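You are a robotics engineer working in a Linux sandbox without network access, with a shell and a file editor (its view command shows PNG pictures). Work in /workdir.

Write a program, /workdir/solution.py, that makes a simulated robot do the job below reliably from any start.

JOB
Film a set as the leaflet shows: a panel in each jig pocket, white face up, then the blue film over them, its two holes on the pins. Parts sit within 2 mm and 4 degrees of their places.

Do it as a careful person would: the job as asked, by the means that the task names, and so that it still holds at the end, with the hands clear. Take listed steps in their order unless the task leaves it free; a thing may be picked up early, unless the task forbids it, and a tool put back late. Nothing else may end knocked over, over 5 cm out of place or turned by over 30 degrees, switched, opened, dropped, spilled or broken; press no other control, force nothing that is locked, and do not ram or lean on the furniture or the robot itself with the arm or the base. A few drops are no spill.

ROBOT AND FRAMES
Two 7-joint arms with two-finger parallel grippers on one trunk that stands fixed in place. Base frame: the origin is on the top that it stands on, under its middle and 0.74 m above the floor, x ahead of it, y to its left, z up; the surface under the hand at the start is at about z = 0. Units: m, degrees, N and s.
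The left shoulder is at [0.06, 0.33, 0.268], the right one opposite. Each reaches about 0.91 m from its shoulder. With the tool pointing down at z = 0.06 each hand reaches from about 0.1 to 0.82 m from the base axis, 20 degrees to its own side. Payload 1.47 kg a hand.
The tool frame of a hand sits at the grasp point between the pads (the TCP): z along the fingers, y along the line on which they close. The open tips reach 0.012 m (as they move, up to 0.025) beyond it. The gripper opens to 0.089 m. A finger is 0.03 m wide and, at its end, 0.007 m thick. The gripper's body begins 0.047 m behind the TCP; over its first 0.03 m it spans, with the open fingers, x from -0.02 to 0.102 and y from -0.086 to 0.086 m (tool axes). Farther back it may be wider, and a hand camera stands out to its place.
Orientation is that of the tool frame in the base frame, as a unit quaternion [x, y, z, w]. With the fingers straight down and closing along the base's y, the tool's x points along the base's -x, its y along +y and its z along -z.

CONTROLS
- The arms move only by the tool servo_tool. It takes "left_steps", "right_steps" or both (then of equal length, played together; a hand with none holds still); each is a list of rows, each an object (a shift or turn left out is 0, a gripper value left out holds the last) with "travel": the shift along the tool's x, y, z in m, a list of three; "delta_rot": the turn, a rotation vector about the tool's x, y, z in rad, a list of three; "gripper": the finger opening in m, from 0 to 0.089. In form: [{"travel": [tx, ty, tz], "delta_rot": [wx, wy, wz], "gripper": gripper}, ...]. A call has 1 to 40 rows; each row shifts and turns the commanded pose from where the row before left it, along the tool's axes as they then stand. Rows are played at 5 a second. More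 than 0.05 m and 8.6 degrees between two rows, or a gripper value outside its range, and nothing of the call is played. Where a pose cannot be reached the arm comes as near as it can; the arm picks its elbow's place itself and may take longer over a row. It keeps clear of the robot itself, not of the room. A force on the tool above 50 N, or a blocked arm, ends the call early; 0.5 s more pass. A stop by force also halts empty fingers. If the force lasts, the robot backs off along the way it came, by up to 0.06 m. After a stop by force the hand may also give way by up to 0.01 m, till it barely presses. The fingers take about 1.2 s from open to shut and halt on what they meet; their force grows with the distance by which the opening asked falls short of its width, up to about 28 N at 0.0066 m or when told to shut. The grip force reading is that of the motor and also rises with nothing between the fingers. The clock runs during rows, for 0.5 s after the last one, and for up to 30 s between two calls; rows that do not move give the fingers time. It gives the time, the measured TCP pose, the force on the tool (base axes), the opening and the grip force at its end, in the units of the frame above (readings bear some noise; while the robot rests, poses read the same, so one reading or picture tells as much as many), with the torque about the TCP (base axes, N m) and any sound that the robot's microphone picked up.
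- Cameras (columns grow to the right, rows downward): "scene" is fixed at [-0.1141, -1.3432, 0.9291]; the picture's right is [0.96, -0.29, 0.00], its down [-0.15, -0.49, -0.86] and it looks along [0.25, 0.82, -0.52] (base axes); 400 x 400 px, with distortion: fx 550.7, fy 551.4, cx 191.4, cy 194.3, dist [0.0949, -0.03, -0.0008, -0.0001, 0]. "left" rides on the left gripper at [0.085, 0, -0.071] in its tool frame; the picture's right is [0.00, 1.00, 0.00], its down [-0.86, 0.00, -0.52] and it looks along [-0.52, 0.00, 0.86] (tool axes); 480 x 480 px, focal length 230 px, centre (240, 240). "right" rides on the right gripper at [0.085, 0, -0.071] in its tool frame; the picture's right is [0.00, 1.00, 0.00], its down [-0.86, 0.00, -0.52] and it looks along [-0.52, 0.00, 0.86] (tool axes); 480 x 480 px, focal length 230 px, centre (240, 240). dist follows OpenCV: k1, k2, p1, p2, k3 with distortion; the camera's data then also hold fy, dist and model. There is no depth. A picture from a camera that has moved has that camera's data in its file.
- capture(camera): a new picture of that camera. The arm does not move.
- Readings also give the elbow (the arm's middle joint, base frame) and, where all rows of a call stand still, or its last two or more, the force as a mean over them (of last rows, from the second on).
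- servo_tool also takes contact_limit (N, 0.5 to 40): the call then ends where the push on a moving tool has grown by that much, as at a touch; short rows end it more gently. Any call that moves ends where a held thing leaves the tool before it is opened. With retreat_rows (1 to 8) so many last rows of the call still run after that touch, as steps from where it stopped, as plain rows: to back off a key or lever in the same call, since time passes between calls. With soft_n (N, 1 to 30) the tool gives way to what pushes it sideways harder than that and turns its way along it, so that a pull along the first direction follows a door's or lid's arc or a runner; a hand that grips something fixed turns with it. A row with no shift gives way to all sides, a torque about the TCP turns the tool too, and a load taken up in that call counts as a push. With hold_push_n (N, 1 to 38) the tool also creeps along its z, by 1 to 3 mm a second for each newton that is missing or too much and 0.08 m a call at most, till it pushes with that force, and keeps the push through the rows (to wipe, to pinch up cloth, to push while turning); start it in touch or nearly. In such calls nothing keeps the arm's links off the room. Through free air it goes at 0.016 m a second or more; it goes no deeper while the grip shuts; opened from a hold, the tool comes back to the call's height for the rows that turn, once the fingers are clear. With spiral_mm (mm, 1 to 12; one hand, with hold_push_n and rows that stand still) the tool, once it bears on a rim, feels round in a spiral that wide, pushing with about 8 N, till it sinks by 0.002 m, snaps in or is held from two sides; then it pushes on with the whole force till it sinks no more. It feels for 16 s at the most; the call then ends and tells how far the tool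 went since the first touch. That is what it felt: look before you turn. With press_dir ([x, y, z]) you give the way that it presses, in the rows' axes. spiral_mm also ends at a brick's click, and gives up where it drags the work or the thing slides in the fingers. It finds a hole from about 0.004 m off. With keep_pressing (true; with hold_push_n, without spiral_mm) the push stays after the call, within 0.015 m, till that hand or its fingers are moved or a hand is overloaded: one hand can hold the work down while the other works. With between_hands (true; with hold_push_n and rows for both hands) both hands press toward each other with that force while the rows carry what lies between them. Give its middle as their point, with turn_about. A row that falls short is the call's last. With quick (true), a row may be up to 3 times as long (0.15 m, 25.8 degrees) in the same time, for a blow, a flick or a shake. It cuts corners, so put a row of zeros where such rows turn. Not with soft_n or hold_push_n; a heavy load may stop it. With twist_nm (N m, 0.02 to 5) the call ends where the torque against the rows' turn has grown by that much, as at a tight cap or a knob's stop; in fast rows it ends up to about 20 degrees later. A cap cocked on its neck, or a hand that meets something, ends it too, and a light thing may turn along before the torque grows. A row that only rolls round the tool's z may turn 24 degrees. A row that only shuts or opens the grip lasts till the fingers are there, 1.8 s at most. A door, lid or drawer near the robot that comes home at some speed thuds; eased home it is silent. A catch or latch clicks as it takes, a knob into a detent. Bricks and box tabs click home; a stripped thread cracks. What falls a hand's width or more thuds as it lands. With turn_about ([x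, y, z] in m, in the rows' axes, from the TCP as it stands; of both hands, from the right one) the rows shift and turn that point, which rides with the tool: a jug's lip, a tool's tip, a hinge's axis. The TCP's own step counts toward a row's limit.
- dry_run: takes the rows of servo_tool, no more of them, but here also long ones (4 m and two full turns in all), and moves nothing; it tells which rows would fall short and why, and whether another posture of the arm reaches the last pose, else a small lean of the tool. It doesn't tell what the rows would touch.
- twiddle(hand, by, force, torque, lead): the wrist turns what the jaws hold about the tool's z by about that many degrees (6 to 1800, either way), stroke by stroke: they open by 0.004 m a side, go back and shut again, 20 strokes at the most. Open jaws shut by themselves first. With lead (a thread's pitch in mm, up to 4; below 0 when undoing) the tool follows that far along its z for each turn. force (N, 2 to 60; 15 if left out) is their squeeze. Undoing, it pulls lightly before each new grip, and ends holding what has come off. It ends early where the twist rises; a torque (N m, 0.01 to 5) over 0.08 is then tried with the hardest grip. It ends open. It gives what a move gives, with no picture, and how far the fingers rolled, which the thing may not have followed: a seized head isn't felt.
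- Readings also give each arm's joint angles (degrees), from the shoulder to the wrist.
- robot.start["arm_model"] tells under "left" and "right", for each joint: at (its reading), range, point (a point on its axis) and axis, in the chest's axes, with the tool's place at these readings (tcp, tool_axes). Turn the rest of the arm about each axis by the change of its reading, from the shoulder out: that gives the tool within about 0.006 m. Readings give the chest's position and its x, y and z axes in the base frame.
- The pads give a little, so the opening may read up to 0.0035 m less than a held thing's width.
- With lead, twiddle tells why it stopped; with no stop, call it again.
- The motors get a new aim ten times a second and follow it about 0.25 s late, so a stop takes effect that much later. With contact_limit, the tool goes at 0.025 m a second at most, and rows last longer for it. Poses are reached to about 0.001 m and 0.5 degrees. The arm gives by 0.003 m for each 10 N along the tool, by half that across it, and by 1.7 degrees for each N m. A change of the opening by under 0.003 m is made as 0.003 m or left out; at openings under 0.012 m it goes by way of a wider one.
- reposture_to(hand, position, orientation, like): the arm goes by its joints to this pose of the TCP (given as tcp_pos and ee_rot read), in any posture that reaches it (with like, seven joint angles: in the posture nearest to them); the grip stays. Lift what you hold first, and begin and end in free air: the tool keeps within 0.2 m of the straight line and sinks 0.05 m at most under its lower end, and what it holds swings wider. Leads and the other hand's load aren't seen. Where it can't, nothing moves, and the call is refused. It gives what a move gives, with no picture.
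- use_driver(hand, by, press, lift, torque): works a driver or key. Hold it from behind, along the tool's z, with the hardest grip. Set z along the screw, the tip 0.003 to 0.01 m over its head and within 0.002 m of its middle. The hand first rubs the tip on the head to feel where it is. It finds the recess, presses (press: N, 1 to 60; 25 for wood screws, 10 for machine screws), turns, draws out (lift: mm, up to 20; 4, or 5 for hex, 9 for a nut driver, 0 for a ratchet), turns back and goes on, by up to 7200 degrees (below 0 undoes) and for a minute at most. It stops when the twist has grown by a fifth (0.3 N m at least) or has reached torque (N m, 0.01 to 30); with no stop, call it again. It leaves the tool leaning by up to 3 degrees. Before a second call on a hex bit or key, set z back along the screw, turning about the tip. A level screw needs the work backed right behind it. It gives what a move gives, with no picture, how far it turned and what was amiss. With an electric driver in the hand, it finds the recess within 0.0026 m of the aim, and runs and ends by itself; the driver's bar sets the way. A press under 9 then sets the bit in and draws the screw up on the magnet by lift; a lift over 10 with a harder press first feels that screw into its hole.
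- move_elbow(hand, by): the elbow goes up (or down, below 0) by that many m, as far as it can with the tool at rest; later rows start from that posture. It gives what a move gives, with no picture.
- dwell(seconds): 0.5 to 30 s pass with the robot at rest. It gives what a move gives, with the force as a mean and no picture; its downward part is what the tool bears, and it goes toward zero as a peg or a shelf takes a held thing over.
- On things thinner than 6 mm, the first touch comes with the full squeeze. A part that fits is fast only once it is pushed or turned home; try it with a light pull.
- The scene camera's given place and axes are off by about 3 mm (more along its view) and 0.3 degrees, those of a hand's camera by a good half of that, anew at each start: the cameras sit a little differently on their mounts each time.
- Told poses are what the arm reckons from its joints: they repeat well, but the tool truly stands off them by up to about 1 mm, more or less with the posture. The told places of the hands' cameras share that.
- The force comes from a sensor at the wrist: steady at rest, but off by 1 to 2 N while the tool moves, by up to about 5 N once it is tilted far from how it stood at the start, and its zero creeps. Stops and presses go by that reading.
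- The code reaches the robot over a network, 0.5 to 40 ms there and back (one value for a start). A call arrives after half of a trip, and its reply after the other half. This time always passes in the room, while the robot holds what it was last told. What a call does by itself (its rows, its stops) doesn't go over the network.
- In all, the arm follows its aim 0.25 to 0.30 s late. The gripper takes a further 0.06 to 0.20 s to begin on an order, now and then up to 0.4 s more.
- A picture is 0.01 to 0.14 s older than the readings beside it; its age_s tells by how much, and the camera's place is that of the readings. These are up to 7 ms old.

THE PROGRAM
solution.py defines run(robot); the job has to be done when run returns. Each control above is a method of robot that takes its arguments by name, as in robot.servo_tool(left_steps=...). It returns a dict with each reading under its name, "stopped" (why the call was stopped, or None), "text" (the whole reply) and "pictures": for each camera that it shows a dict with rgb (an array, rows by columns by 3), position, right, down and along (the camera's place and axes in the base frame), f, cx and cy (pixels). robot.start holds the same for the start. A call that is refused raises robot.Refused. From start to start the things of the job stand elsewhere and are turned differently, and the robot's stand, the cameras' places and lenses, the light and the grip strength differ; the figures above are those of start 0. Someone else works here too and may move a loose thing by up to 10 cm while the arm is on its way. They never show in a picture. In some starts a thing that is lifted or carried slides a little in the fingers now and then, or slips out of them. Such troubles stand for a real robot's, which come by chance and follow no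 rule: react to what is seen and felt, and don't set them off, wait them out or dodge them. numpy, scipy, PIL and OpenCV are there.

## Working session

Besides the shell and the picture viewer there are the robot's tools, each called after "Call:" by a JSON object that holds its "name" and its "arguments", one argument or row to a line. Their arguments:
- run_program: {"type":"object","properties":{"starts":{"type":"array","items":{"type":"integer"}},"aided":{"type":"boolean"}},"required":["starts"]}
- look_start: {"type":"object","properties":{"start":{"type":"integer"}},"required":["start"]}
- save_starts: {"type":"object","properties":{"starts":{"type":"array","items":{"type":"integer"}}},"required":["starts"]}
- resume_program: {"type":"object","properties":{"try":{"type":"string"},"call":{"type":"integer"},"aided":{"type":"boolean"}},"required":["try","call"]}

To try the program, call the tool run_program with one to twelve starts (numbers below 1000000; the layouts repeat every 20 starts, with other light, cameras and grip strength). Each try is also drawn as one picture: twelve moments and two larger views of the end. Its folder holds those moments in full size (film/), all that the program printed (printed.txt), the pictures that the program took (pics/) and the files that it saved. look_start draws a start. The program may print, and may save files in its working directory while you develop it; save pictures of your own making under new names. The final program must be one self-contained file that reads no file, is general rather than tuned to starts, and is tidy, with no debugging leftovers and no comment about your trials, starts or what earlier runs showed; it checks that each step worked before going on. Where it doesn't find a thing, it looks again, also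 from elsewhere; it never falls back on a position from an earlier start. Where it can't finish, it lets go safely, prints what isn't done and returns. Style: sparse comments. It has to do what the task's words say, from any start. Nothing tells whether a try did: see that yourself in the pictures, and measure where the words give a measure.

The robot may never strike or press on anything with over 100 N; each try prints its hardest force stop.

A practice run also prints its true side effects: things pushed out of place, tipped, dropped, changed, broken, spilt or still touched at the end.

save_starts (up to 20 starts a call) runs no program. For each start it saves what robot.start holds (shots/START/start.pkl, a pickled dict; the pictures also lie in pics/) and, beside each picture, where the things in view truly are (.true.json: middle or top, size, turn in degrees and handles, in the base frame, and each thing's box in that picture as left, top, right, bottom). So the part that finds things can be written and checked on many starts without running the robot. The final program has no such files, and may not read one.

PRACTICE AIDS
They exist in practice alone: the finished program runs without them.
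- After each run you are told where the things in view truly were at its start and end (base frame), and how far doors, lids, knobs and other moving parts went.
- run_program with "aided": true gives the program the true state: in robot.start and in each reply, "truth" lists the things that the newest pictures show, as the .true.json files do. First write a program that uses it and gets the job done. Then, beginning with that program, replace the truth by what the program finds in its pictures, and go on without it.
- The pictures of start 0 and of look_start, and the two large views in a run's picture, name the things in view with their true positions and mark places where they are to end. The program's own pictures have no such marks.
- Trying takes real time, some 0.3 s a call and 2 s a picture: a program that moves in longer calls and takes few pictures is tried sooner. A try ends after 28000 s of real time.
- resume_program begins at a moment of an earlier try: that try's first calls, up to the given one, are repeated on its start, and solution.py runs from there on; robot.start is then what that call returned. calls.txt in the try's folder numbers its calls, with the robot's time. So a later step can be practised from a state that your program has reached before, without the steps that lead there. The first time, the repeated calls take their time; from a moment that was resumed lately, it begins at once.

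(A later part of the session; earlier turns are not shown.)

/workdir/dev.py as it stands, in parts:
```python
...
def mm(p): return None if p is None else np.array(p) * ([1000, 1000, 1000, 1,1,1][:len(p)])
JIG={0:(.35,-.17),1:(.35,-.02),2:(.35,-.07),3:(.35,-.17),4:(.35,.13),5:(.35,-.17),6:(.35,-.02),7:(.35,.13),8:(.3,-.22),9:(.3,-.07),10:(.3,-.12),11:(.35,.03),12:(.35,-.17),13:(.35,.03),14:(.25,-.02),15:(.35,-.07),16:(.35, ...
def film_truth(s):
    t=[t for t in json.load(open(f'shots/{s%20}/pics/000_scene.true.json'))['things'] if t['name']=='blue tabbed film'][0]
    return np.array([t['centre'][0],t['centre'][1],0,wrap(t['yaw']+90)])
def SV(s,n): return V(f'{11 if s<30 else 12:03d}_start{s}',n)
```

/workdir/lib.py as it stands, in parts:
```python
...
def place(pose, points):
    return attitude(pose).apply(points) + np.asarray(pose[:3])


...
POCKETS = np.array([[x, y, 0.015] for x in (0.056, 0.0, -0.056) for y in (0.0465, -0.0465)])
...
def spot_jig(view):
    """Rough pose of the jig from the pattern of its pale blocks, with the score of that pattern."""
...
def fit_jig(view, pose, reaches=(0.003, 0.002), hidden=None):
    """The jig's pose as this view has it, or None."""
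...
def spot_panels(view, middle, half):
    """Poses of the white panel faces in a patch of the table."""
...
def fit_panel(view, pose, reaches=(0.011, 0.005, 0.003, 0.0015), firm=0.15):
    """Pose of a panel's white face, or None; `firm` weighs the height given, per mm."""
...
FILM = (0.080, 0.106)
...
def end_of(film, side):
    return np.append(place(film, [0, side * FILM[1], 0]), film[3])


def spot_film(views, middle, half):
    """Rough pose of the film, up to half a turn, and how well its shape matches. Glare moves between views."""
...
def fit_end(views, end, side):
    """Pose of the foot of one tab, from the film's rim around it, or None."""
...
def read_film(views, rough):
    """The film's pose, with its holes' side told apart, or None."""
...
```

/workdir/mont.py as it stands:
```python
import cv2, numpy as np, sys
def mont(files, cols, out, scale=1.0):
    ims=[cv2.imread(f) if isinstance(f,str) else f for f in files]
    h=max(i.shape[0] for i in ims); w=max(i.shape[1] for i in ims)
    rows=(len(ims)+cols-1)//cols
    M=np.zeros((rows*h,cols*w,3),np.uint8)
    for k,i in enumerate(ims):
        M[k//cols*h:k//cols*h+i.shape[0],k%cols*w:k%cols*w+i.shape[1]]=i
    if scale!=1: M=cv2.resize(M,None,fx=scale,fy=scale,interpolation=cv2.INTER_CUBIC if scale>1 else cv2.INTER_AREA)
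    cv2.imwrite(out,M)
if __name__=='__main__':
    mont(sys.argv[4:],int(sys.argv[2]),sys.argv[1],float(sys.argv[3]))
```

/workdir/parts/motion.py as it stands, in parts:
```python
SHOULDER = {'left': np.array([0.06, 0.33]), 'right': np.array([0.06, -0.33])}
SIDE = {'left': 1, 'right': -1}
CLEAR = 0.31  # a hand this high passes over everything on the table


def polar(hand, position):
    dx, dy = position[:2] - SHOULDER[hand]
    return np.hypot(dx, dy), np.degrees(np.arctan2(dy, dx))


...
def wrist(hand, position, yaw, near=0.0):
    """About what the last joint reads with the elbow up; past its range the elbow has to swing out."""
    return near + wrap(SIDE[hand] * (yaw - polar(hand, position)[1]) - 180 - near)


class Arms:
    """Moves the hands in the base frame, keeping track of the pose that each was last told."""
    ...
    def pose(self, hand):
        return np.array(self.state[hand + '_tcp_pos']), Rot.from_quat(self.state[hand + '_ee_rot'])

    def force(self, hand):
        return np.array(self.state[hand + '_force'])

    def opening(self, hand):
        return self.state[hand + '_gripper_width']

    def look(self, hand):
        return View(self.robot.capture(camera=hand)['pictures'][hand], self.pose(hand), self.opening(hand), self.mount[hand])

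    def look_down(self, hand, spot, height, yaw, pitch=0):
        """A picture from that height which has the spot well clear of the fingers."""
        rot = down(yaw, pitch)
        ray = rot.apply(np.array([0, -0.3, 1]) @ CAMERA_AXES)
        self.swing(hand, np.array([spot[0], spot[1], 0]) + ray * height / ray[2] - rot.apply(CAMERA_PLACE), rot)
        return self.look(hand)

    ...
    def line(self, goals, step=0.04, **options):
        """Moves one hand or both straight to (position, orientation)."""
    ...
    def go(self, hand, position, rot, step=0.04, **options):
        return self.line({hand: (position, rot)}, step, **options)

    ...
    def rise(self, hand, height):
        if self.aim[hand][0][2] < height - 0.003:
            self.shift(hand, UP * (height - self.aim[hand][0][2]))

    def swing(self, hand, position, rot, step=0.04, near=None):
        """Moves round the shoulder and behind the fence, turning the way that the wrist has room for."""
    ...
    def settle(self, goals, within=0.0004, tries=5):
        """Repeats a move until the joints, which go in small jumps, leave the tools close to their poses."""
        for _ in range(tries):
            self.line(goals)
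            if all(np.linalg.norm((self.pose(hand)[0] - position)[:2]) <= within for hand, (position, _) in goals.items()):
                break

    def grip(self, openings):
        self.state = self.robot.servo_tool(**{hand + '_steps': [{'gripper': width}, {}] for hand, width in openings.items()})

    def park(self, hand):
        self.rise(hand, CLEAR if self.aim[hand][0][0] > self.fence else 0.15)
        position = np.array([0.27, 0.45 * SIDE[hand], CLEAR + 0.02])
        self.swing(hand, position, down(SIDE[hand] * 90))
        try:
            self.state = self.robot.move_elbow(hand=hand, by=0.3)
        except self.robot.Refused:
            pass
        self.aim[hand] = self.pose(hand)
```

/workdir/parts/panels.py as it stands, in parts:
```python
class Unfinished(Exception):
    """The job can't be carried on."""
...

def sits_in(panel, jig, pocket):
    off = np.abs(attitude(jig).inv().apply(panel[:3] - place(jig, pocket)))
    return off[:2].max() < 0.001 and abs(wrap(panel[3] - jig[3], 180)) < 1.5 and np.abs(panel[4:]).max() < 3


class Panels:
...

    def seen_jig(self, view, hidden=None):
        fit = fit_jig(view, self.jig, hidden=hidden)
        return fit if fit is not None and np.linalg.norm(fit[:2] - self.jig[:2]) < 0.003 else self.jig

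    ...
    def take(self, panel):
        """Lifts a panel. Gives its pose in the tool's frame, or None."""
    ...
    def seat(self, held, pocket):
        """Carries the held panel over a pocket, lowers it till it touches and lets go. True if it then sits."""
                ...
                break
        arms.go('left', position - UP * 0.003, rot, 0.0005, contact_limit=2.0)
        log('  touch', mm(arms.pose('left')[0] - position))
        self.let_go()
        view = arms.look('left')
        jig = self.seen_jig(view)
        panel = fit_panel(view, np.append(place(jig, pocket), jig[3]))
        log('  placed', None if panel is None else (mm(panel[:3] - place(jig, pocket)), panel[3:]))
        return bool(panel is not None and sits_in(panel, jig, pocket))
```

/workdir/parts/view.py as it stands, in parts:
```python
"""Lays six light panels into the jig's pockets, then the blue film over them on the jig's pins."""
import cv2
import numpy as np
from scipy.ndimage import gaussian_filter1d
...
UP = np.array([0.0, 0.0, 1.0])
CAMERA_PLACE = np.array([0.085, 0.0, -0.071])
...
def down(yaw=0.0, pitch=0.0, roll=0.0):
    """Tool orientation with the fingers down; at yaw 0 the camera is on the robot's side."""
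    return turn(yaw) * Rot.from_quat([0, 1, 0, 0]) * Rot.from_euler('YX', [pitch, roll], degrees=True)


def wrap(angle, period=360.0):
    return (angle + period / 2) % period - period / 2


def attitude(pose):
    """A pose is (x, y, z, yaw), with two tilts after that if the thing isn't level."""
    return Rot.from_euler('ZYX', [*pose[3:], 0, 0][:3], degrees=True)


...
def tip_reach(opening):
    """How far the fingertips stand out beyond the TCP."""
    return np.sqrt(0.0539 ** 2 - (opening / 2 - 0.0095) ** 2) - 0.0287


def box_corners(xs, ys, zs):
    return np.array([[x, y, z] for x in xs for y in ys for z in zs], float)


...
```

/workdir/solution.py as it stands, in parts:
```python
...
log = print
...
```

```bash
cd /workdir; cat parts/{view,jig,film}.py > lib.py; cat > t4.py <<'E'
from dev import *
S={'left': np.array([0.06, 0.33]), 'right': np.array([0.06, -0.33])}
for s in range(20):
    f=film_truth(s); th=json.load(open(f'shots/{s}/pics/000_scene.true.json'))['things']
    t=[t for t in th if t['name']=='blue tabbed film'][0]; l=[t for t in th if 'leaflet' in t['name']]
    e=[place(f,[0,k*0.106,0])[:2] for k in (1,-1)]
    print(s,JIG[s],mm(f).round(),t['foot_top_z'],'+end',(e[0]*1000).round(),'rL %.2f rR %.2f'%(np.linalg.norm(e[0]-S['left']),np.linalg.norm(e[0]-S['right'])),'-end',(e[1]*1000).round(),'rR %.2f'%np.linalg.norm(e[1]-S['right']), l[0]['centre'][:2] if l else None, l[0]['yaw'] if l else None)
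E
python t4.py; ls runs/004_start6 | head -50; cat runs/004_start6/printed.txt | head -60
```

```text
0 (0.35, -0.17) [ 259. -183.    0.   21.] [0.0, 0.045] +end [221. -84.] rL 0.44 rR 0.29 -end [ 297. -282.] rR 0.24 [0.603, -0.077] -88.0
1 (0.35, -0.02) [ 216. -538.    0. -171.] [0.0, 0.026] +end [ 233. -643.] rL 0.99 rR 0.36 -end [ 199. -433.] rR 0.17 [0.592, -0.114] -97.0
2 (0.35, -0.07) [ 618. -460.    0.   84.] [0.0, 0.026] +end [ 513. -449.] rL 0.90 rR 0.47 -end [ 723. -471.] rR 0.68 [0.625, -0.052] -89.0
3 (0.35, -0.17) [ 153. -578.    0. -145.] [0.0, 0.026] +end [ 214. -665.] rL 1.01 rR 0.37 -end [  92. -491.] rR 0.16 [0.61, -0.172] -91.0
4 (0.35, 0.13) [ 194. -142.    0.  -13.] [0.0, 0.031] +end [218. -39.] rL 0.40 rR 0.33 -end [ 170. -245.] rR 0.14 [0.576, 0.062] -90.0
5 (0.35, -0.17) [ 171. -493.    0.   80.] [0.0, 0.034] +end [  67. -475.] rL 0.80 rR 0.14 -end [ 275. -511.] rR 0.28 [0.582, -0.263] -92.0
6 (0.35, -0.02) [ 522. -535.    0.   17.] [0.0, 0.026] +end [ 491. -434.] rL 0.88 rR 0.44 -end [ 553. -636.] rR 0.58 [0.584, -0.137] -89.0
7 (0.35, 0.13) [ 595. -350.    0. -115.] [0.0, 0.026] +end [ 691. -395.] rL 0.96 rR 0.63 -end [ 499. -305.] rR 0.44 [0.616, 0.171] -92.0
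8 (0.3, -0.22) [  22. -554.    0. -121.] [0.0, 0.026] +end [ 113. -609.] rL 0.94 rR 0.28 -end [ -69. -499.] rR 0.21 [0.521, -0.139] -90.0
9 (0.3, -0.07) [ 554. -449.    0.  -64.] [0.0, 0.026] +end [ 649. -403.] rL 0.94 rR 0.59 -end [ 459. -495.] rR 0.43 [0.575, -0.023] -92.0
10 (0.3, -0.12) [  30. -561.    0.  -45.] [0.0, 0.026] +end [ 105. -486.] rL 0.82 rR 0.16 -end [ -45. -636.] rR 0.32 [0.533, -0.071] -95.0
11 (0.35, 0.03) [ 560. -441.    0.   46.] [0.0, 0.026] +end [ 484. -367.] rL 0.82 rR 0.43 -end [ 636. -515.] rR 0.61 [0.573, 0.04] -91.0
12 (0.35, -0.17) [ 166. -550.    0.   19.] [0.0, 0.026] +end [ 131. -450.] rL 0.78 rR 0.14 -end [ 201. -650.] rR 0.35 [0.586, -0.151] -95.0
13 (0.35, 0.03) [ 222. -357.    0. -175.] [0.0, 0.03] +end [ 231. -463.] rL 0.81 rR 0.22 -end [ 213. -251.] rR 0.17 [0.574, 0.011] -89.0
14 (0.25, -0.02) [ 409. -361.    0.   83.] [0.0, 0.033] +end [ 304. -348.] rL 0.72 rR 0.24 -end [ 514. -374.] rR 0.46 [0.487, 0.015] -91.0
15 (0.35, -0.07) [ 465. -599.    0.   88.] [0.0, 0.026] +end [ 359. -595.] rL 0.97 rR 0.40 -end [ 571. -603.] rR 0.58 [0.595, -0.096] -89.0
16 (0.35, 0.03) [ 436. -498.    0.  -70.] [0.0, 0.026] +end [ 536. -462.] rL 0.92 rR 0.49 -end [ 336. -534.] rR 0.34 [0.606, -0.019] -88.0
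17 (0.3, -0.12) [  21. -545.    0. -137.] [0.0, 0.026] +end [  93. -623.] rL 0.95 rR 0.29 -end [ -51. -467.] rR 0.18 [0.551, -0.078] -85.0
18 (0.35, -0.17) [ 145. -473.    0.   92.] [0.0, 0.032] +end [  39. -477.] rL 0.81 rR 0.15 -end [ 251. -469.] rR 0.24 [0.581, -0.099] -88.0
19 (0.25, -0.07) [ -13. -539.    0.   56.] [0.0, 0.026] +end [-101. -480.] rL 0.83 rR 0.22 -end [  75. -598.] rR 0.27 [0.488, -0.019] -86.0
calls.txt
film
film.png
hl.pkl
hs.pkl
lay0.pkl
lay1.pkl
lay2.pkl
lay3.pkl
lay4.pkl
lay5.pkl
lift0.pkl
lift1.pkl
lift2.pkl
lift3.pkl
lift4.pkl
liftl0.pkl
liftl1.pkl
liftl2.pkl
liftl3.pkl
liftl4.pkl
lifts0.pkl
lifts1.pkl
lifts2.pkl
lifts3.pkl
lifts4.pkl
low0.pkl
low1.pkl
low2.pkl
pics
printed.txt
solution.py
tab0.pkl
tab1.pkl
tab2.pkl
w0.pkl
w20.pkl
w40.pkl
w60.pkl
w80.pkl
w89.pkl
left go [0.35 0.4  0.3 ] err [-0.9 -0.2 -0.6] 0.34 None [61.8, -63.8, -44.3, 133.4, -39.6, 99.3, -149.3] []
right go [ 0.2  -0.02  0.05] err [-0.2 -0.7 -0.4] 0.23 None [95.5, -3.7, -30.5, 155.4, -4.2, 28.0, -111.2] []
right go [ 0.2  -0.02  0.05] err [0.7 0.3 0.7] 0.11 None [95.4, -3.8, -30.5, 155.2, -4.2, 28.2, -111.3] []
right go [ 0.2  -0.02  0.05] err [-0.9 -0.1 -0.5] 0.11 None [95.5, -3.7, -30.4, 155.4, -4.1, 27.9, -111.2] []
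right go [ 0.2  -0.02  0.05] err [ 0.7  0.  -0.5] 0.58 None [95.3, -3.9, -30.6, 155.8, -3.6, 27.1, -112.0] []
grip 0.089 0.0888 0.0 [0.2007, -0.0202, 0.0505] 7.6
right go [ 0.2   -0.02   0.018] err [-0.3  0.2 -0.5] 0.26 None [96.1, 4.1, -29.2, 155.5, 5.4, 21.1, -118.1] []
right go [ 0.2   -0.02   0.018] err [-0.2  0.1 -0.3] 0.11 None [96.1, 4.1, -29.2, 155.6, 5.4, 21.1, -118.1] []
TOUCH table 0.089 [0.1999, -0.02, 0.0123] [0.3, -0.4, 0.5] 0.0888 stopped in row 18 (right hand): the force on the tool changed by as much as was asked; the commanded pose now lies on the row's line, as far along as the tool got
   dwell [0.1998, -0.0199, 0.0123] [0.2, -0.2, 0.5]
right go [ 0.2  -0.02  0.05] err [0.5 0.5 0.7] 0.43 None [95.3, -3.9, -30.4, 155.5, -4.4, 27.6, -111.0] []
grip 0.08 0.0799 0.2 [0.2005, -0.02, 0.0504] 16.7
right go [ 0.2   -0.02   0.022] err [-0.1  0.3 -0.1] 0.32 None [95.9, 3.1, -29.4, 155.4, 4.3, 22.2, -117.4] []
right go [ 0.2   -0.02   0.022] err [-0.3 -0.2 -0.2] 0.41 None [96.0, 2.8, -29.5, 156.0, 3.7, 21.2, -116.9] []
TOUCH table 0.08 [0.1998, -0.0203, 0.0157] [0.0, 0.2, 0.1] 0.0799 stopped in row 17 (right hand): the force on the tool changed by as much as was asked; the commanded pose now lies on the row's line, as far along as the tool got
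   dwell [0.1998, -0.0203, 0.0157] [0.1, 0.1, 0.1]
right go [ 0.2  -0.02  0.05] err [ 0.2 -0.1 -0.7] 0.16 None [95.2, -3.5, -30.2, 155.3, -3.8, 28.0, -111.7] []
grip 0.06 0.0601 0.1 [0.2005, -0.02, 0.0495] 25.3
right go [ 0.2   -0.02   0.026] err [-0.2  0.   0. ] 0.26 None [95.7, 2.0, -29.5, 155.6, 2.6, 22.9, -116.3] []
right go [ 0.2   -0.02   0.026] err [-0.3 -0.8  0.6] 0.32 None [95.7, 1.5, -29.6, 156.1, 1.7, 22.3, -115.5] []
TOUCH table 0.06 [0.1998, -0.0198, 0.0212] [0.5, 0.2, 0.6] 0.0601 stopped in row 17 (right hand): the force on the tool changed by as much as was asked; the commanded pose now lies on the row's line, as far along as the tool got
   dwell [0.1997, -0.0199, 0.0212] [0.4, 0.2, 0.8]
right go [ 0.2  -0.02  0.05] err [ 0.  -0.5  0.6] 0.26 None [94.6, -4.1, -29.7, 155.7, -4.2, 27.7, -111.2] []
grip 0.04 0.0399 0.0 [0.1998, -0.0202, 0.0496] 34.0
right go [ 0.2   -0.02   0.029] err [0.  0.4 0.1] 0.49 None [95.3, 1.4, -29.3, 155.3, 2.1, 23.8, -115.9] []
right go [ 0.2   -0.02   0.029] err [ 0.6 -0.9 -0.2] 0.11 None [95.2, 1.1, -29.4, 155.9, 1.5, 23.0, -115.5] []
TOUCH table 0.04 [0.2005, -0.0206, 0.0241] [0.0, -0.3, 0.5] 0.0399 stopped in row 15 (right hand): the force on the tool changed by as much as was asked; the commanded pose now lies on the row's line, as far along as the tool got
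   dwell [0.2005, -0.0206, 0.0241] [0.1, -0.2, 0.4]
right go [ 0.2  -0.02  0.05] err [ 0.  -0.6 -0.5] 0.23 None [94.3, -3.8, -29.4, 155.7, -4.0, 27.6, -111.5] []
grip 0.02 0.0201 0.1 [0.2001, -0.0204, 0.0495] 42.3
right go [ 0.2  -0.02  0.03] err [-0.1  1.1  0.9] 0.32 None [94.9, 1.0, -28.8, 155.4, 0.2, 23.9, -114.1] []
right go [ 0.2  -0.02  0.03] err [ 0.2 -0.8 -0.2] 0.16 None [94.7, 1.0, -28.9, 155.7, 1.3, 23.5, -115.3] []
TOUCH table 0.02 [0.2003, -0.0207, 0.0252] [-0.1, -0.3, 0.5] 0.0201 stopped in row 14 (right hand): the force on the tool changed by as much as was asked; the commanded pose now lies on the row's line, as far along as the tool got
   dwell [0.2003, -0.0207, 0.0252] [-0.1, -0.3, 0.4]
right go [ 0.2  -0.02  0.05] err [-0.3 -0.4  0.2] 0.2 None [93.8, -3.9, -28.7, 155.6, -4.0, 27.7, -111.5] []
grip 0.0 0.0 22.7 [0.1997, -0.0204, 0.0502] 50.4
right go [ 0.2   -0.02   0.031] err [-0.1  0.1  0. ] 0.11 None [94.3, 0.7, -28.4, 155.7, 0.9, 23.6, -115.0] []
right go [ 0.2   -0.02   0.031] err [-0.1  0.1  0.1] 0.47 None [94.2, 0.7, -28.4, 155.8, 0.8, 23.5, -114.5] []
TOUCH table 0.0 [0.2003, -0.0199, 0.0244] [-0.4, -0.2, 0.6] 0.0 stopped in row 19 (right hand): the force on the tool changed by as much as was asked; the commanded pose now lies on the row's line, as far along as the tool got
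   dwell [0.2003, -0.0199, 0.0244] [-0.6, -0.1, 0.6]
right go [ 0.2  -0.02  0.05] err [-0.5 -0.8 -0.2] 0.16 None [93.3, -3.8, -28.2, 155.7, -3.9, 27.6, -111.4] []
right go [ 0.2  -0.02  0.08] err [ 0.   1.2 -0.7] 0.34 None [136.7, -26.9, -74.6, 151.9, -39.6, 43.0, -175.4] []
right go [ 0.35  -0.039  0.07 ] err [ 0.2 -0.9 -0.2] 0.2 None [141.7, -70.2, -88.1, 134.1, -74.1, 77.8, -175.7] []
right go [ 0.35  -0.039  0.042] err [-0.1  0.7  0.3] 0.18 None [143.2, -70.8, -92.5, 134.3, -77.6, 75.1, -174.5] []
right go [ 0.35  -0.039  0.042] err [0.7 0.  0.5] 0.16 None [143.1, -70.8, -92.5, 134.3, -77.6, 75.1, -174.7] []
TOUCH floor [0.3504, -0.0391, 0.0386] [0.1, -0.2, 0.3] 0.0 stopped in row 12 (right hand): the force on the tool changed by as much as was asked; the commanded pose now lies on the row's line, as far along as the tool got
   dwell [0.3505, -0.0391, 0.0386] [-0.1, -0.1, 0.2]
right go [ 0.35  -0.039  0.07 ] err [-0.3 -0.8  0.5] 0.46 None [141.3, -69.3, -88.1, 134.6, -73.9, 76.7, -175.5] []
right go [ 0.3775 -0.039   0.07  ] err [ 0.6 -1.  -1.8] 0.7 None [146.1, -102.1, -77.8, 129.2, -91.7, 107.1, -175.5] []
right go [ 0.3775 -0.039   0.042 ] err [ 0.5 -1.1 26.2] 0.7 None [146.2, -102.0, -77.8, 129.2, -91.7, 107.1, -175.4] []
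right go [ 0.3775 -0.039   0.042 ] err [ 1.7 -2.2 16.3] 1.22 None [145.4, -101.5, -79.6, 129.4, -92.2, 105.5, -175.4] []
TOUCH lip [0.3788, -0.0411, 0.0462] [-0.1, -0.2, 0.2] 0.0 None
   dwell [0.3788, -0.0411, 0.0464] [-0.2, -0.4, 0.3]
right go [ 0.3775 -0.039   0.07  ] err [ 0.2 -1.4 -1.2] 1.22 None [144.3, -91.5, -81.9, 129.2, -85.7, 97.4, -175.2] []
right go [ 0.35   -0.0665  0.07  ] err [0.  1.2 1. ] 0.93 None [139.1, -97.1, -79.6, 137.2, -87.4, 102.0, -175.1] []
right go [ 0.35   -0.0665  0.034 ] err [ 0.5 -0.3  2.5] 0.42 None [137.4, -94.8, -86.2, 138.0, -90.5, 96.0, -175.2] []
right go [ 0.35   -0.0665  0.034 ] err [ 0.6 -0.3  2.5] 0.3 None [137.5, -94.7, -86.2, 138.0, -90.5, 96.0, -174.7] []
TOUCH plate [0.3503, -0.0669, 0.0365] [-0.9, -0.2, 1.2] 0.0 stopped in row 2 (right hand): the force on the tool changed by as much as was asked; the commanded pose now lies on the row's line, as far along as the tool got
   dwell [0.3498, -0.0666, 0.0365] [-0.3, 0.2, 0.4]
right go [ 0.35   -0.0665  0.07  ] err [0.  0.2 0. ] 0.3 None [138.2, -93.2, -80.9, 137.2, -85.4, 98.3, -174.3] []
```

```bash
cd /workdir; sed -n '/film/,$p' runs/004_start6/solution.py | tail -60; tail -42 runs/004_start6/printed.txt | cut -c1-220
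```

```text
    # film
    b.go(h, [0.35, -0.3, 0.15], down(0), grip=0.04)
    b.go('left', [0.33, 0.05, 0.2], down(-90, -30))
    c = np.array([0.4995, -0.4345])
    b.go(h, [*c, 0.1], down(17)); b.snap(h, 'tab0')
    b.go(h, [*c, 0.034], down(17)); b.go(h, [*c, 0.034], down(17)); b.snap(h, 'tab1')
    grip(b, h, 0.0); b.snap(h, 'tab2')
    for k, z in enumerate([0.06, 0.1, 0.15, 0.2, 0.27]):
        b.go(h, [0.4995 - 0.02 * k, -0.4345, z], down(17), step=0.015); b.snap(h, f'lift{k}'); b.snap('scene', f'lifts{k}'); b.snap('left', f'liftl{k}')
        print(b.last[h + '_force'], b.last[h + '_gripper_width'])
    b.go(h, [0.35, -0.35, 0.27], down(0), step=0.015); b.snap('scene', 'hs'); b.snap('left', 'hl')
    for k in range(5):
        b.go(h, [0.35, -0.35 + 0.04 * (k + 1), 0.27 - 0.046 * (k + 1)], down(0), step=0.015); b.snap('scene', f'lay{k}')
    grip(b, h, 0.03)
    b.go(h, [0.35, -0.15, 0.15], down(0)); b.snap('scene', 'lay5')
   dwell [0.3788, -0.0411, 0.0464] [-0.2, -0.4, 0.3]
right go [ 0.3775 -0.039   0.07  ] err [ 0.2 -1.4 -1.2] 1.22 None [144.3, -91.5, -81.9, 129.2, -85.7, 97.4, -175.2] []
right go [ 0.35   -0.0665  0.07  ] err [0.  1.2 1. ] 0.93 None [139.1, -97.1, -79.6, 137.2, -87.4, 102.0, -175.1] []
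right go [ 0.35   -0.0665  0.034 ] err [ 0.5 -0.3  2.5] 0.42 None [137.4, -94.8, -86.2, 138.0, -90.5, 96.0, -175.2] []
right go [ 0.35   -0.0665  0.034 ] err [ 0.6 -0.3  2.5] 0.3 None [137.5, -94.7, -86.2, 138.0, -90.5, 96.0, -174.7] []
TOUCH plate [0.3503, -0.0669, 0.0365] [-0.9, -0.2, 1.2] 0.0 stopped in row 2 (right hand): the force on the tool changed by as much as was asked; the commanded pose now lies on the row's line, as far along as the tool go
   dwell [0.3498, -0.0666, 0.0365] [-0.3, 0.2, 0.4]
right go [ 0.35   -0.0665  0.07  ] err [0.  0.2 0. ] 0.3 None [138.2, -93.2, -80.9, 137.2, -85.4, 98.3, -174.3] []
right go [ 0.35 -0.27  0.07] err [  0.3 184.7  -1. ] 0.74 None [137.1, -107.7, -76.7, 139.4, -91.7, 111.8, -175.3] []
right go [ 0.35  -0.27   0.036] err [  0.2 180.2  31.8] 1.33 None [136.5, -107.5, -76.9, 139.5, -91.3, 112.0, -175.1] []
right go [ 0.35  -0.27   0.036] err [ -0.2 176.6  30.7] 1.2 None [135.6, -107.6, -77.2, 140.0, -91.3, 111.9, -175.4] []
TOUCH board [0.3497, -0.0927, 0.055] [-0.1, 0.0, 0.5] 0.0 None
   dwell [0.3498, -0.0929, 0.0548] [-0.1, 0.0, 0.5]
right go [ 0.35 -0.27  0.07] err [ -0.2 177.2 -15. ] 1.63 None [133.6, -100.7, -81.4, 140.3, -89.7, 104.0, -175.2] []
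right go [ 0.3 -0.1  0.1] err [-0.5 -1.  -0.9] 0.26 None [131.0, -92.7, -74.6, 147.6, -78.3, 100.4, -80.6] []
right go [ 0.3   -0.039  0.05 ] err [ 0.1  0.3 -0.1] 0.47 None [147.9, -82.6, -86.3, 152.0, -104.9, 97.7, -61.2] []
right go [ 0.34  -0.039  0.05 ] err [ 0.1 -0.9  0.3] 0.37 None [144.1, -85.0, -86.5, 146.4, -103.3, 94.9, -69.7] []
right go [ 0.34  -0.039  0.04 ] err [-0.2  0.5 -0.2] 0.39 None [143.3, -88.0, -87.3, 141.0, -96.2, 92.7, -76.2] []
right go [ 0.35 -0.3   0.15] err [-1.6  0.  -0.3] 0.49 None [92.0, -98.0, -62.2, 151.0, -69.1, 109.8, -115.2] []
left go [0.33 0.05 0.2 ] err [-0.2  6.3  2.3] 2.19 None [129.4, -115.7, -60.9, 147.5, -82.6, 97.7, -175.3] []
right go [ 0.4995 -0.4345  0.1   ] err [ 0.3 -1.3 -0.5] 0.42 None [94.2, -95.6, -75.4, 123.4, -86.7, 105.7, -159.6] []
right go [ 0.4995 -0.4345  0.034 ] err [-0.4 -0.1  0.8] 0.23 None [91.2, -96.4, -85.3, 125.8, -92.5, 97.5, -160.2] []
right go [ 0.4995 -0.4345  0.034 ] err [ 0.7  0.8 -0.4] 0.4 None [91.5, -96.4, -85.4, 125.7, -92.7, 97.3, -160.7] []
grip 0.0 0.0013 24.1 [0.4988, -0.4321, 0.0336] 114.1
right go [ 0.4995 -0.4345  0.06  ] err [ 1.  -3.  -3.2] 0.15 None [91.8, -94.4, -82.6, 124.8, -89.3, 98.7, -160.5] []
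[0.1, -2.9, -6.6] 0.0013
right go [ 0.4795 -0.4345  0.1   ] err [-0.1  1.3  3.4] 0.39 None [89.7, -92.2, -76.3, 128.0, -83.6, 102.2, -159.1] []
[0.1, -0.2, -0.3] 0.0007
right go [ 0.4595 -0.4345  0.15  ] err [ 0.  -0.1  0.5] 0.18 None [88.1, -89.8, -69.5, 128.5, -76.7, 105.9, -158.7] []
[-0.2, -0.2, -0.1] 0.0007
right go [ 0.4395 -0.4345  0.2   ] err [0.6 0.5 0.1] 0.27 None [87.3, -87.3, -62.3, 127.7, -69.9, 109.9, -157.9] []
[-0.5, 0.0, 0.0] 0.0007
right go [ 0.4195 -0.4345  0.27  ] err [-0.6  0.1  0. ] 0.46 None [87.3, -82.1, -53.5, 123.0, -61.3, 114.8, -157.2] []
[-0.5, 0.0, 0.0] 0.0007
right go [ 0.35 -0.35  0.27] err [-0.7 -0.4 -0.2] 0.36 None [83.8, -80.0, -46.7, 136.8, -49.4, 109.5, -128.5] []
right go [ 0.35  -0.31   0.224] err [ 0.1  0.2 -0.7] 0.38 None [86.3, -80.1, -52.2, 143.9, -53.2, 102.4, -122.1] []
right go [ 0.35  -0.27   0.178] err [ 0.3 -0.2  0.5] 0.16 None [90.6, -78.5, -59.4, 148.4, -57.8, 95.3, -116.2] []
right go [ 0.35  -0.23   0.132] err [ 0.  -0.4 -0.5] 0.28 None [96.8, -75.8, -68.3, 151.1, -64.2, 87.5, -109.8] []
right go [ 0.35  -0.19   0.086] err [-0.3  0.8  0.2] 0.49 None [106.5, -72.9, -78.3, 150.7, -71.3, 80.8, -102.9] []
right go [ 0.35 -0.15  0.04] err [ 0.2 -7.3  7.9] 1.76 None [117.1, -70.8, -87.0, 148.2, -77.6, 77.0, -95.8] []
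grip 0.03 0.03 0.1 [0.3503, -0.1576, 0.0477] 133.5
right go [ 0.35 -0.15  0.15] err [-0.1  3.3 -7.6] 2.08 None [113.7, -71.4, -70.2, 145.0, -63.2, 83.6, -99.0] []
```

```bash
cd /workdir; python - <<'E'
from dev import *
ims=[]
for n in ['lift1','lift3','lift4','liftl1','liftl3','liftl4','lay1','lay3','lay5']:
    p=pickle.load(open(f'runs/004_start6/{n}.pkl','rb'))
    p=p[0] if isinstance(p,tuple) else p
    ims.append(np.ascontiguousarray(p['rgb'][:,:,::-1]))
mont(ims,3,'v/a.png',0.9)
E
```

```text
(no output)
```

View /workdir/v/a.png

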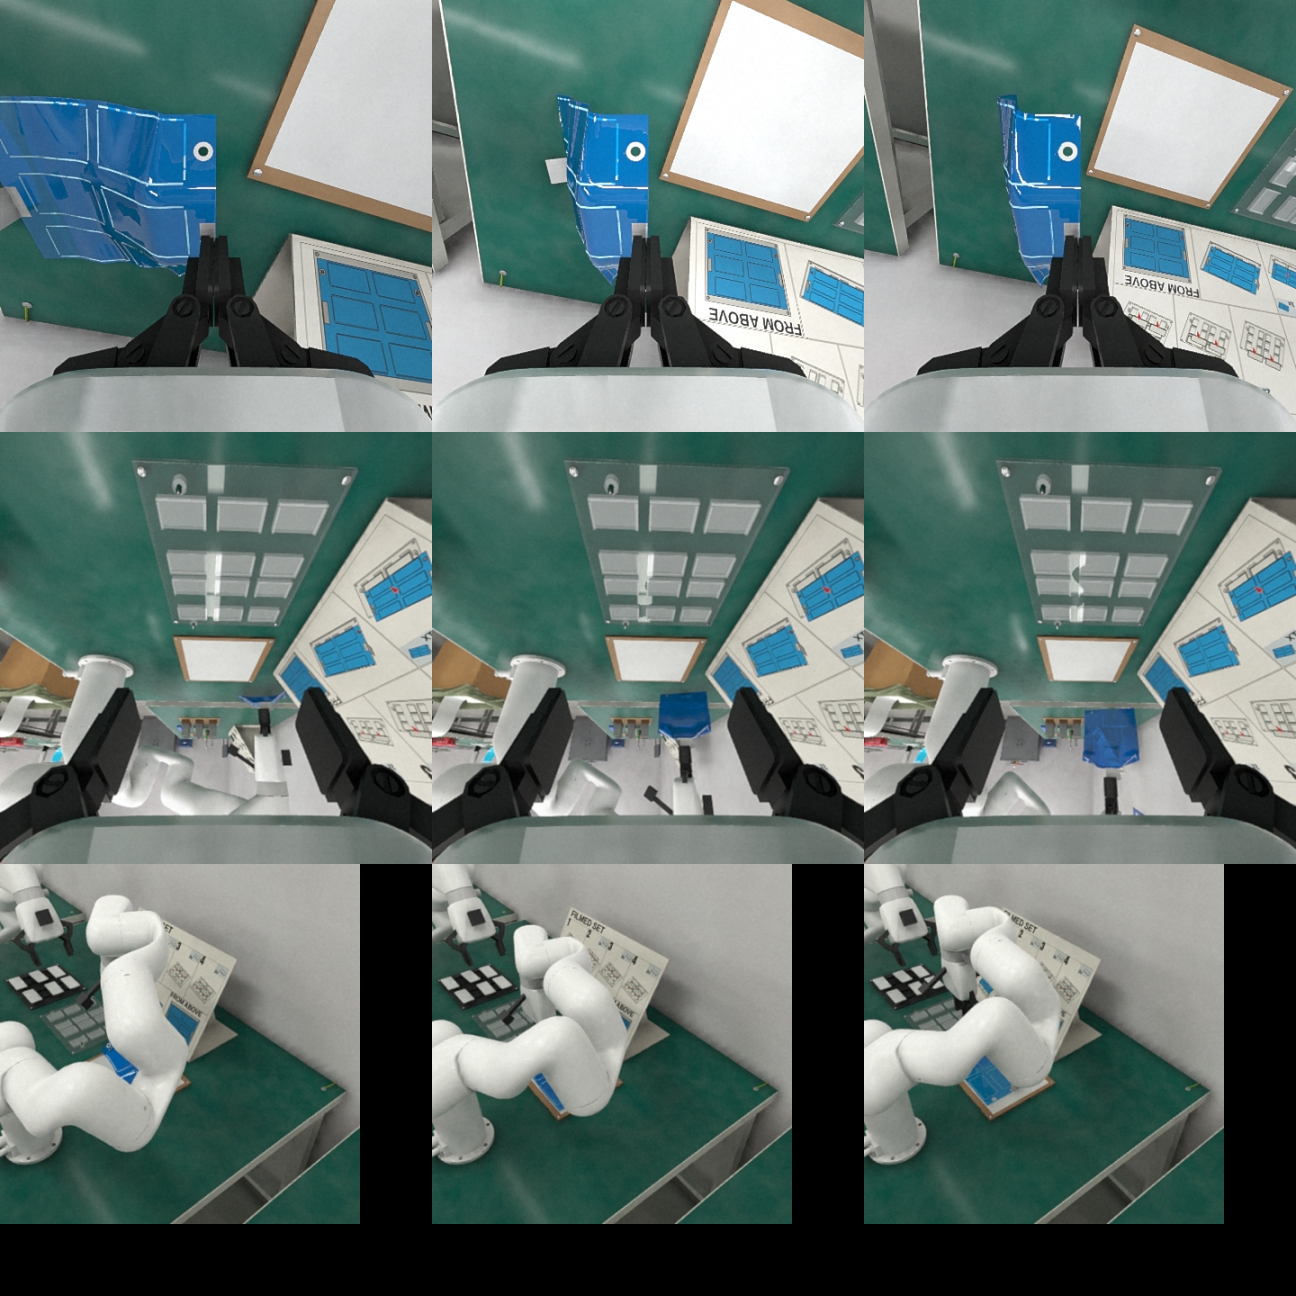

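```bash
cd /workdir; ls pics runs/002_start6 | head -60; python - <<'E'
from dev import *
v=SV(26,3)
cv2.imwrite('v/a.png',cv2.resize(v.rgb[:,:,::-1],None,fx=2,fy=2,interpolation=cv2.INTER_CUBIC))
E
```

```text
pics:

runs/002_start6:
pics
```

View /workdir/v/a.png

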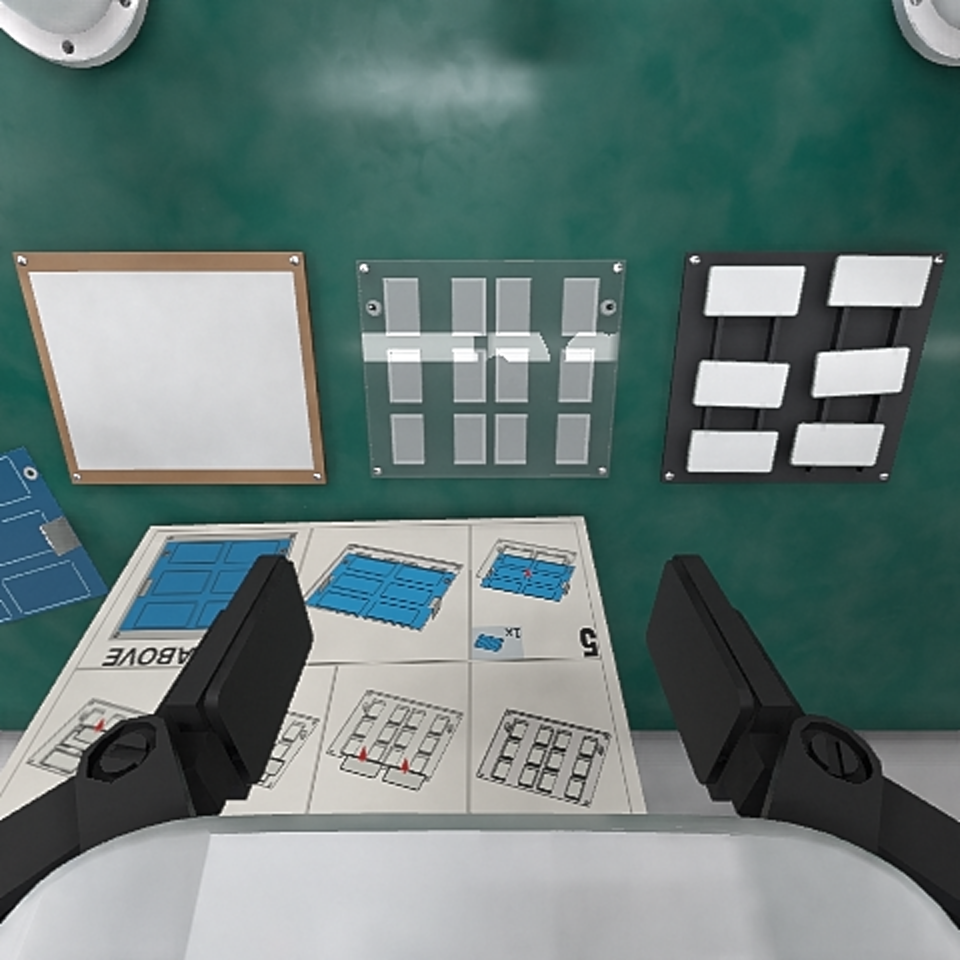

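```bash
cd /workdir; python - <<'E'
import re
s=open('parts/panels.py').read()
a=s.index('def sits_in'); b=s.index('    def seen_jig')
new='''def sits_in(panel, jig, pocket, slack=1.0):
    if panel is None:
        return False
    off = np.abs(attitude(jig).inv().apply(panel[:3] - place(jig, pocket)))
    return off[:2].max() < 0.0008 * slack and abs(wrap(panel[3] - jig[3], 180)) < slack and np.abs(panel[4:]).max() < 1.2 * slack


class Panels:
    """The left hand's work: a panel into each pocket."""

    def __init__(self, arms, jig):
        self.arms, self.jig = arms, jig
        self.seated = [False] * len(POCKETS)

    def fill(self):
        loose = []
        for _ in range(24):
            loose = loose or self.survey()
            if all(self.seated):
                return
            if not loose:
                break
            index = self.seated.index(False)
            spot = place(self.jig, POCKETS[index])
            loose.sort(key=lambda p: np.linalg.norm((p[:2] - spot[:2]) * [2, 1]) - (np.abs(p[:2] - self.jig[:2]).max() < 0.15))
            held = self.take(loose.pop(0))
            self.seated[index] = held is not None and self.seat(held, POCKETS[index])
            if not self.seated[index] or all(self.seated):
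                loose = []
        raise Unfinished(f'{self.seated.count(False)} of the pockets have no panel seated, and the film is not on')

    def survey(self):
        """Checks that the seated panels are still in, and gives the poses of the others."""
        arms = self.arms
        arms.rise('left', 0.08)
        view = arms.look_down('left', self.jig, 0.21, 90, 10)
        jig = self.seen_jig(view)
        fits = [fit_panel(view, np.append(place(jig, pocket), jig[3])) for pocket in POCKETS]
        self.seated = [done and sits_in(fit, jig, pocket, 3) for done, fit, pocket in zip(self.seated, fits, POCKETS)]
        taken = [fit for fit, done in zip(fits, self.seated) if done]
        loose = []

        def note(panels):
            for panel in panels:
                if panel is not None and all(np.linalg.norm(panel[:2] - other[:2]) > 0.015 for other in taken + loose):
                    loose.append(panel)

        note(fits + spot_panels(view, jig, (0.14, 0.16)))
        for offset, yaw in (((0, 0.26), 90), ((0, 0.12), 45), ((0, 0.38), 90), ((-0.1, 0.1), 135), ((0, -0.12), 90)):
            if len(taken) + len(loose) >= len(POCKETS):
                break
            spot = self.jig[:2] + offset
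            note(spot_panels(arms.look_down('left', spot, 0.39, yaw), spot, (0.24, 0.24)))
        log('seated', self.seated, [mm(p[:4]).round() for p in loose])
        return loose

'''
s=s[:a]+new+s[b:]
s=s.replace("return bool(panel is not None and sits_in(panel, jig, pocket))","return sits_in(panel, jig, pocket)")
open('parts/panels.py','w').write(s)
E
cat > parts/sheet.py <<'E'


SURVEY = (('right', (0.42, -0.42), -90), ('right', (0.1, -0.56), -180), ('right', (0.25, -0.2), -45),
          ('right', (0.55, -0.5), -60), ('left', (0.3, 0.1), 45), ('left', (0.3, 0.4), 90))
TAB_GRIP = 0.029  # the TCP over the film's face when it holds a tab
SIDE_BY_SIDE = 0.27  # the tray lies so far to the jig's left, the board so far to its right


def excess(*terms):
    return sum(max(term, 0) ** 2 for term in terms)


class Film:
    """Both hands' work: the film, held by its tabs, onto the pins."""

    def __init__(self, arms, jig):
        self.arms, self.jig = arms, jig
        self.pose = None

    def locate(self):
        """Finds the film, looking first where it was last known."""
        arms, views = self.arms, []
        plan, again = list(SURVEY), 2
        if self.pose is not None:
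            plan[:0] = self.viewpoints(self.pose)
        while plan:
            hand, spot, yaw = plan.pop(0)
            self.free_the_way(hand)
            views = views[-2:] + [arms.look_down(hand, spot, 0.42, yaw, 15)]
            score, rough = spot_film(views, spot, 0.32)
            self.pose = read_film(views, rough) if score > 0.55 else None
            log('film', round(score, 2), mm(rough), mm(self.pose))
            if self.pose is not None:
                return
            if score > 0.45 and again:
                plan[:0], again = self.viewpoints(rough), again - 1
        raise Unfinished('the film was not found lying flat')

    def viewpoints(self, film):
        hand = 'left' if film[1] > 0 else 'right'
        return [(hand, film[:2], polar(hand, film)[1] + SIDE[hand] * yaw) for yaw in (60, 120)]

    def free_the_way(self, hand):
        self.arms.rise(hand, CLEAR)
        self.arms.park(OTHER[hand])

    def strain(self, hand, position, yaw, near=0.0):
        """How awkward a low pose of a hand is for its arm, and how close it comes to the leaflet or the wall."""
        radius = polar(hand, position)[0]
        camera = position + down(yaw).apply(CAMERA_PLACE)
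        gap = min(min(np.linalg.norm(np.maximum([self.jig[0] + 0.14 - p[0], abs(p[1] - self.jig[1]) - 0.33], 0)), 0.78 - p[0])
                  for p in (position, camera))
        return excess((0.24 - radius) / 0.025, (radius - 0.64) / 0.03, (0.1 - gap) / 0.06,
                      (0.17 - polar(hand, camera)[0]) / 0.04, (abs(wrist(hand, position, yaw, near)) - 170) / 15)

    def strain_of_both(self, film):
        return excess((abs(wrap(film[3] - self.jig[3])) - 25) / 5) + sum(
            self.strain(hand, end_of(film, side)[:3], film[3], -150) for hand, side in SIDE.items())

    def covers(self, middle, half):
        points = place(self.pose, box_corners(np.linspace(-FILM[0], FILM[0], 9), np.linspace(-FILM[1], FILM[1], 9), [0]))
        return (np.abs(points[:, :2] - middle) < half).all(axis=1).any()

    def plan_move(self, sides, for_both):
        """The easiest tab, way of holding it and resting place for the film beside the jig."""
        options = []
        for side, flip in itertools.product((1, -1), (0, 180)):
            cost = self.strain('right', end_of(self.pose, side)[:3], self.pose[3] + flip)
            for beside, dx, dy, yaw in itertools.product(sides, (-0.03, 0, 0.02), (-0.03, 0), (-24, -12, 0, 12, 24)):
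                goal = self.jig + [dx, beside * (SIDE_BY_SIDE + dy), 0.01, yaw]
                start, end = end_of(goal, -0.6 * side)[:3], end_of(goal, side)[:3]
                near = wrist('right', end, goal[3] + flip)
                laying = sum(self.strain('right', p, goal[3] + flip, near) for p in (start, end))
                uneven = abs(dx) * 10 + abs(dy) * 10 + abs(yaw) / 30 + 0.3 * (beside > 0)
                options.append((cost + laying + uneven + for_both * self.strain_of_both(goal), side, flip, goal))
        log('  plans', [(round(o[0], 1), o[1], o[2], mm(o[3]).round()) for o in sorted(options, key=lambda option: option[0])[:1]])
        return min(options, key=lambda option: option[0])[1:]

    def reach_tab(self, hand, side, flip=0, near=None):
        """Brings the open fingers down on both sides of a tab. Gives the pose of its foot, or None."""
        arms, end = self.arms, end_of(self.pose, side)
        arms.grip({hand: 0.04})
        arms.swing(hand, np.append(end[:2], max(arms.aim[hand][0][2], 0.15)), down(end[3] + flip), near=near)
        for height in (0.11, 0.075):
            arms.go(hand, end[:3] + UP * height, down(end[3] + flip))
            seen = fit_end([arms.look(hand)], end, side)
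            log('  end', hand, mm(end), mm(seen))
            if seen is None and height > 0.1:
                return None
            end = end if seen is None else seen
        rot = down(end[3] + flip)
        arms.go(hand, end[:3] + UP * 0.045, rot)
        if np.linalg.norm(arms.pose(hand)[0][:2] - end[:2]) > 0.005:
            return None
        arms.go(hand, end[:3] + UP * 0.012, rot, 0.002, contact_limit=2.0)
        log('  touch', mm(arms.pose(hand)[0] - end[:3]), arms.force(hand))
        end[2] = arms.pose(hand)[0][2] - tip_reach(0.04)
        arms.settle({hand: (end[:3] + UP * TAB_GRIP, rot)}, 0.001, 2)
        return end

    def holds(self, hand):
        return self.arms.opening(hand) > 0.0003

    def let_go(self, *hands):
        arms = self.arms
        arms.grip({hand: 0.022 for hand in hands})
        arms.line({hand: (arms.aim[hand][0] + UP * 0.045, arms.aim[hand][1]) for hand in hands}, 0.015)

    def move(self, sides, for_both):
        """Peels the film off with the right hand and rolls it down beside the jig."""
        arms = self.arms
        side, flip, goal = self.plan_move(sides, for_both)
        self.free_the_way('right')
        end = self.reach_tab('right', side, flip)
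        if end is not None:
            arms.grip({'right': 0.0})
        if end is None or not self.holds('right'):
            return self.let_go('right')
        top = np.append(place(end, [0, -side * 0.1, 0])[:2], CLEAR)
        radius = polar('right', top)[0]
        top[:2] += (top[:2] - SHOULDER['right']) * (np.clip(radius, 0.23, 0.64) / radius - 1)
        arms.go('right', top, arms.aim['right'][1], 0.012)
        log('  peeled', arms.opening('right'), arms.force('right'))
        arms.look('right')
        if top[0] > arms.fence:
            arms.go('right', np.array([arms.fence, *top[1:]]), arms.aim['right'][1], 0.02)
        rot, start, end = down(goal[3] + flip), end_of(goal, -0.6 * side)[:3], end_of(goal, side)[:3]
        arms.swing('right', np.append(start[:2], CLEAR), rot, 0.02, wrist('right', end, goal[3] + flip))
        arms.go('right', start + UP * (TAB_GRIP + 0.215), rot, 0.015)
        arms.look('right')
        arms.go('right', end + UP * (TAB_GRIP + 0.012), rot, 0.012)
        log('  laid', arms.opening('right'), arms.force('right'), mm(arms.pose('right')[0] - end))
        arms.look('right')
        arms.go('right', end + UP * 0.01, rot, 0.002, contact_limit=2.0)
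        log('  down', arms.opening('right'), arms.force('right'), mm(arms.pose('right')[0] - end))
        self.let_go('right')
        self.pose = goal
E
python - <<'E'
s=open('/workdir/parts/view.py').read()
if 'itertools' not in s: s=s.replace('import cv2\n','import itertools\n\nimport cv2\n')
open('/workdir/parts/view.py','w').write(s)
s=open('/workdir/parts/motion.py').read()
s=s.replace("SIDE = {'left': 1, 'right': -1}\n","SIDE = {'left': 1, 'right': -1}\nOTHER = {'left': 'right', 'right': 'left'}\n")
s=s.replace("""        self.rise(hand, CLEAR if self.aim[hand][0][0] > self.fence else 0.15)
        position = np.array([0.27, 0.45 * SIDE[hand], CLEAR + 0.02])
""","""        position = np.array([0.27, 0.45 * SIDE[hand], CLEAR + 0.02])
        if np.linalg.norm(self.aim[hand][0] - position) < 0.01:
            return
        self.rise(hand, CLEAR if self.aim[hand][0][0] > self.fence else 0.15)
""")
open('/workdir/parts/motion.py','w').write(s)
E
cat > parts/setup.py <<'E'


def find_jig(arms):
    for spot, yaw in (((0.32, -0.03), 0), ((0.32, -0.15), 45), ((0.32, 0.1), 45)):
        score, jig = spot_jig(arms.look_down('left', spot, 0.42, yaw, 15))
        log('jig', score, mm(jig))
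        if score > 0.45:
            return jig
    raise Unfinished('the jig was not found')


def calibrate(arms, hand, jig, yaws):
    """Sets a camera's mount from views of the jig at different turns of the hand, and gives the jig's pose."""
    axes, fits = [], []
    for yaw in yaws:
        view = arms.look_down(hand, jig[:2] + [0.02, 0], 0.18, yaw, 15)
        fit = fit_jig(view, jig, (0.007, 0.004, 0.002))
        log('cal', mm(fit))
        if fit is not None:
            axes.append(view.axes)
            fits.append(fit)
    if len(fits) < 2:
        raise Unfinished('the jig is not clearly seen')
    terms = np.concatenate([np.hstack([np.eye(3)[:, :2], -a.T]) for a in axes])
    solution = np.linalg.lstsq(terms, np.concatenate([fit[:3] for fit in fits]), rcond=None)[0]
    arms.mount[hand] += solution[2:]
    log('mount', mm(solution[2:]), mm(solution[:2]))
    return np.array([*solution[:2], 0, np.mean([fit[3] for fit in fits])])
E
cat > job_f1.py <<'E'


def run(robot):
    arms = Arms(robot)
    try:
        for hand in SIDE:
            arms.rise(hand, CLEAR + 0.02)
        for hand in SIDE:
            arms.park(hand)
        jig = find_jig(arms)
        arms.fence = jig[0] + 0.03
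        jig = calibrate(arms, 'left', jig, (0, 90))
        arms.park('left')
        calibrate(arms, 'right', jig, (0, -90))
        film = Film(arms, jig)
        film.locate()
        film.move((-1,), 1)
        film.locate()
        log(film.strain_of_both(film.pose))
        arms.park('right')
    except Unfinished as reason:
        print('Not done:', reason)
E
cat > build.sh <<'E'
cat parts/{view,jig,film,motion,rec,panels,sheet,setup}.py $1 > solution.py; cat parts/{view,jig,film,motion}.py > lib.py; python -c "import solution"
E
bash build.sh job_f1.py
```

```text
(no output)
```

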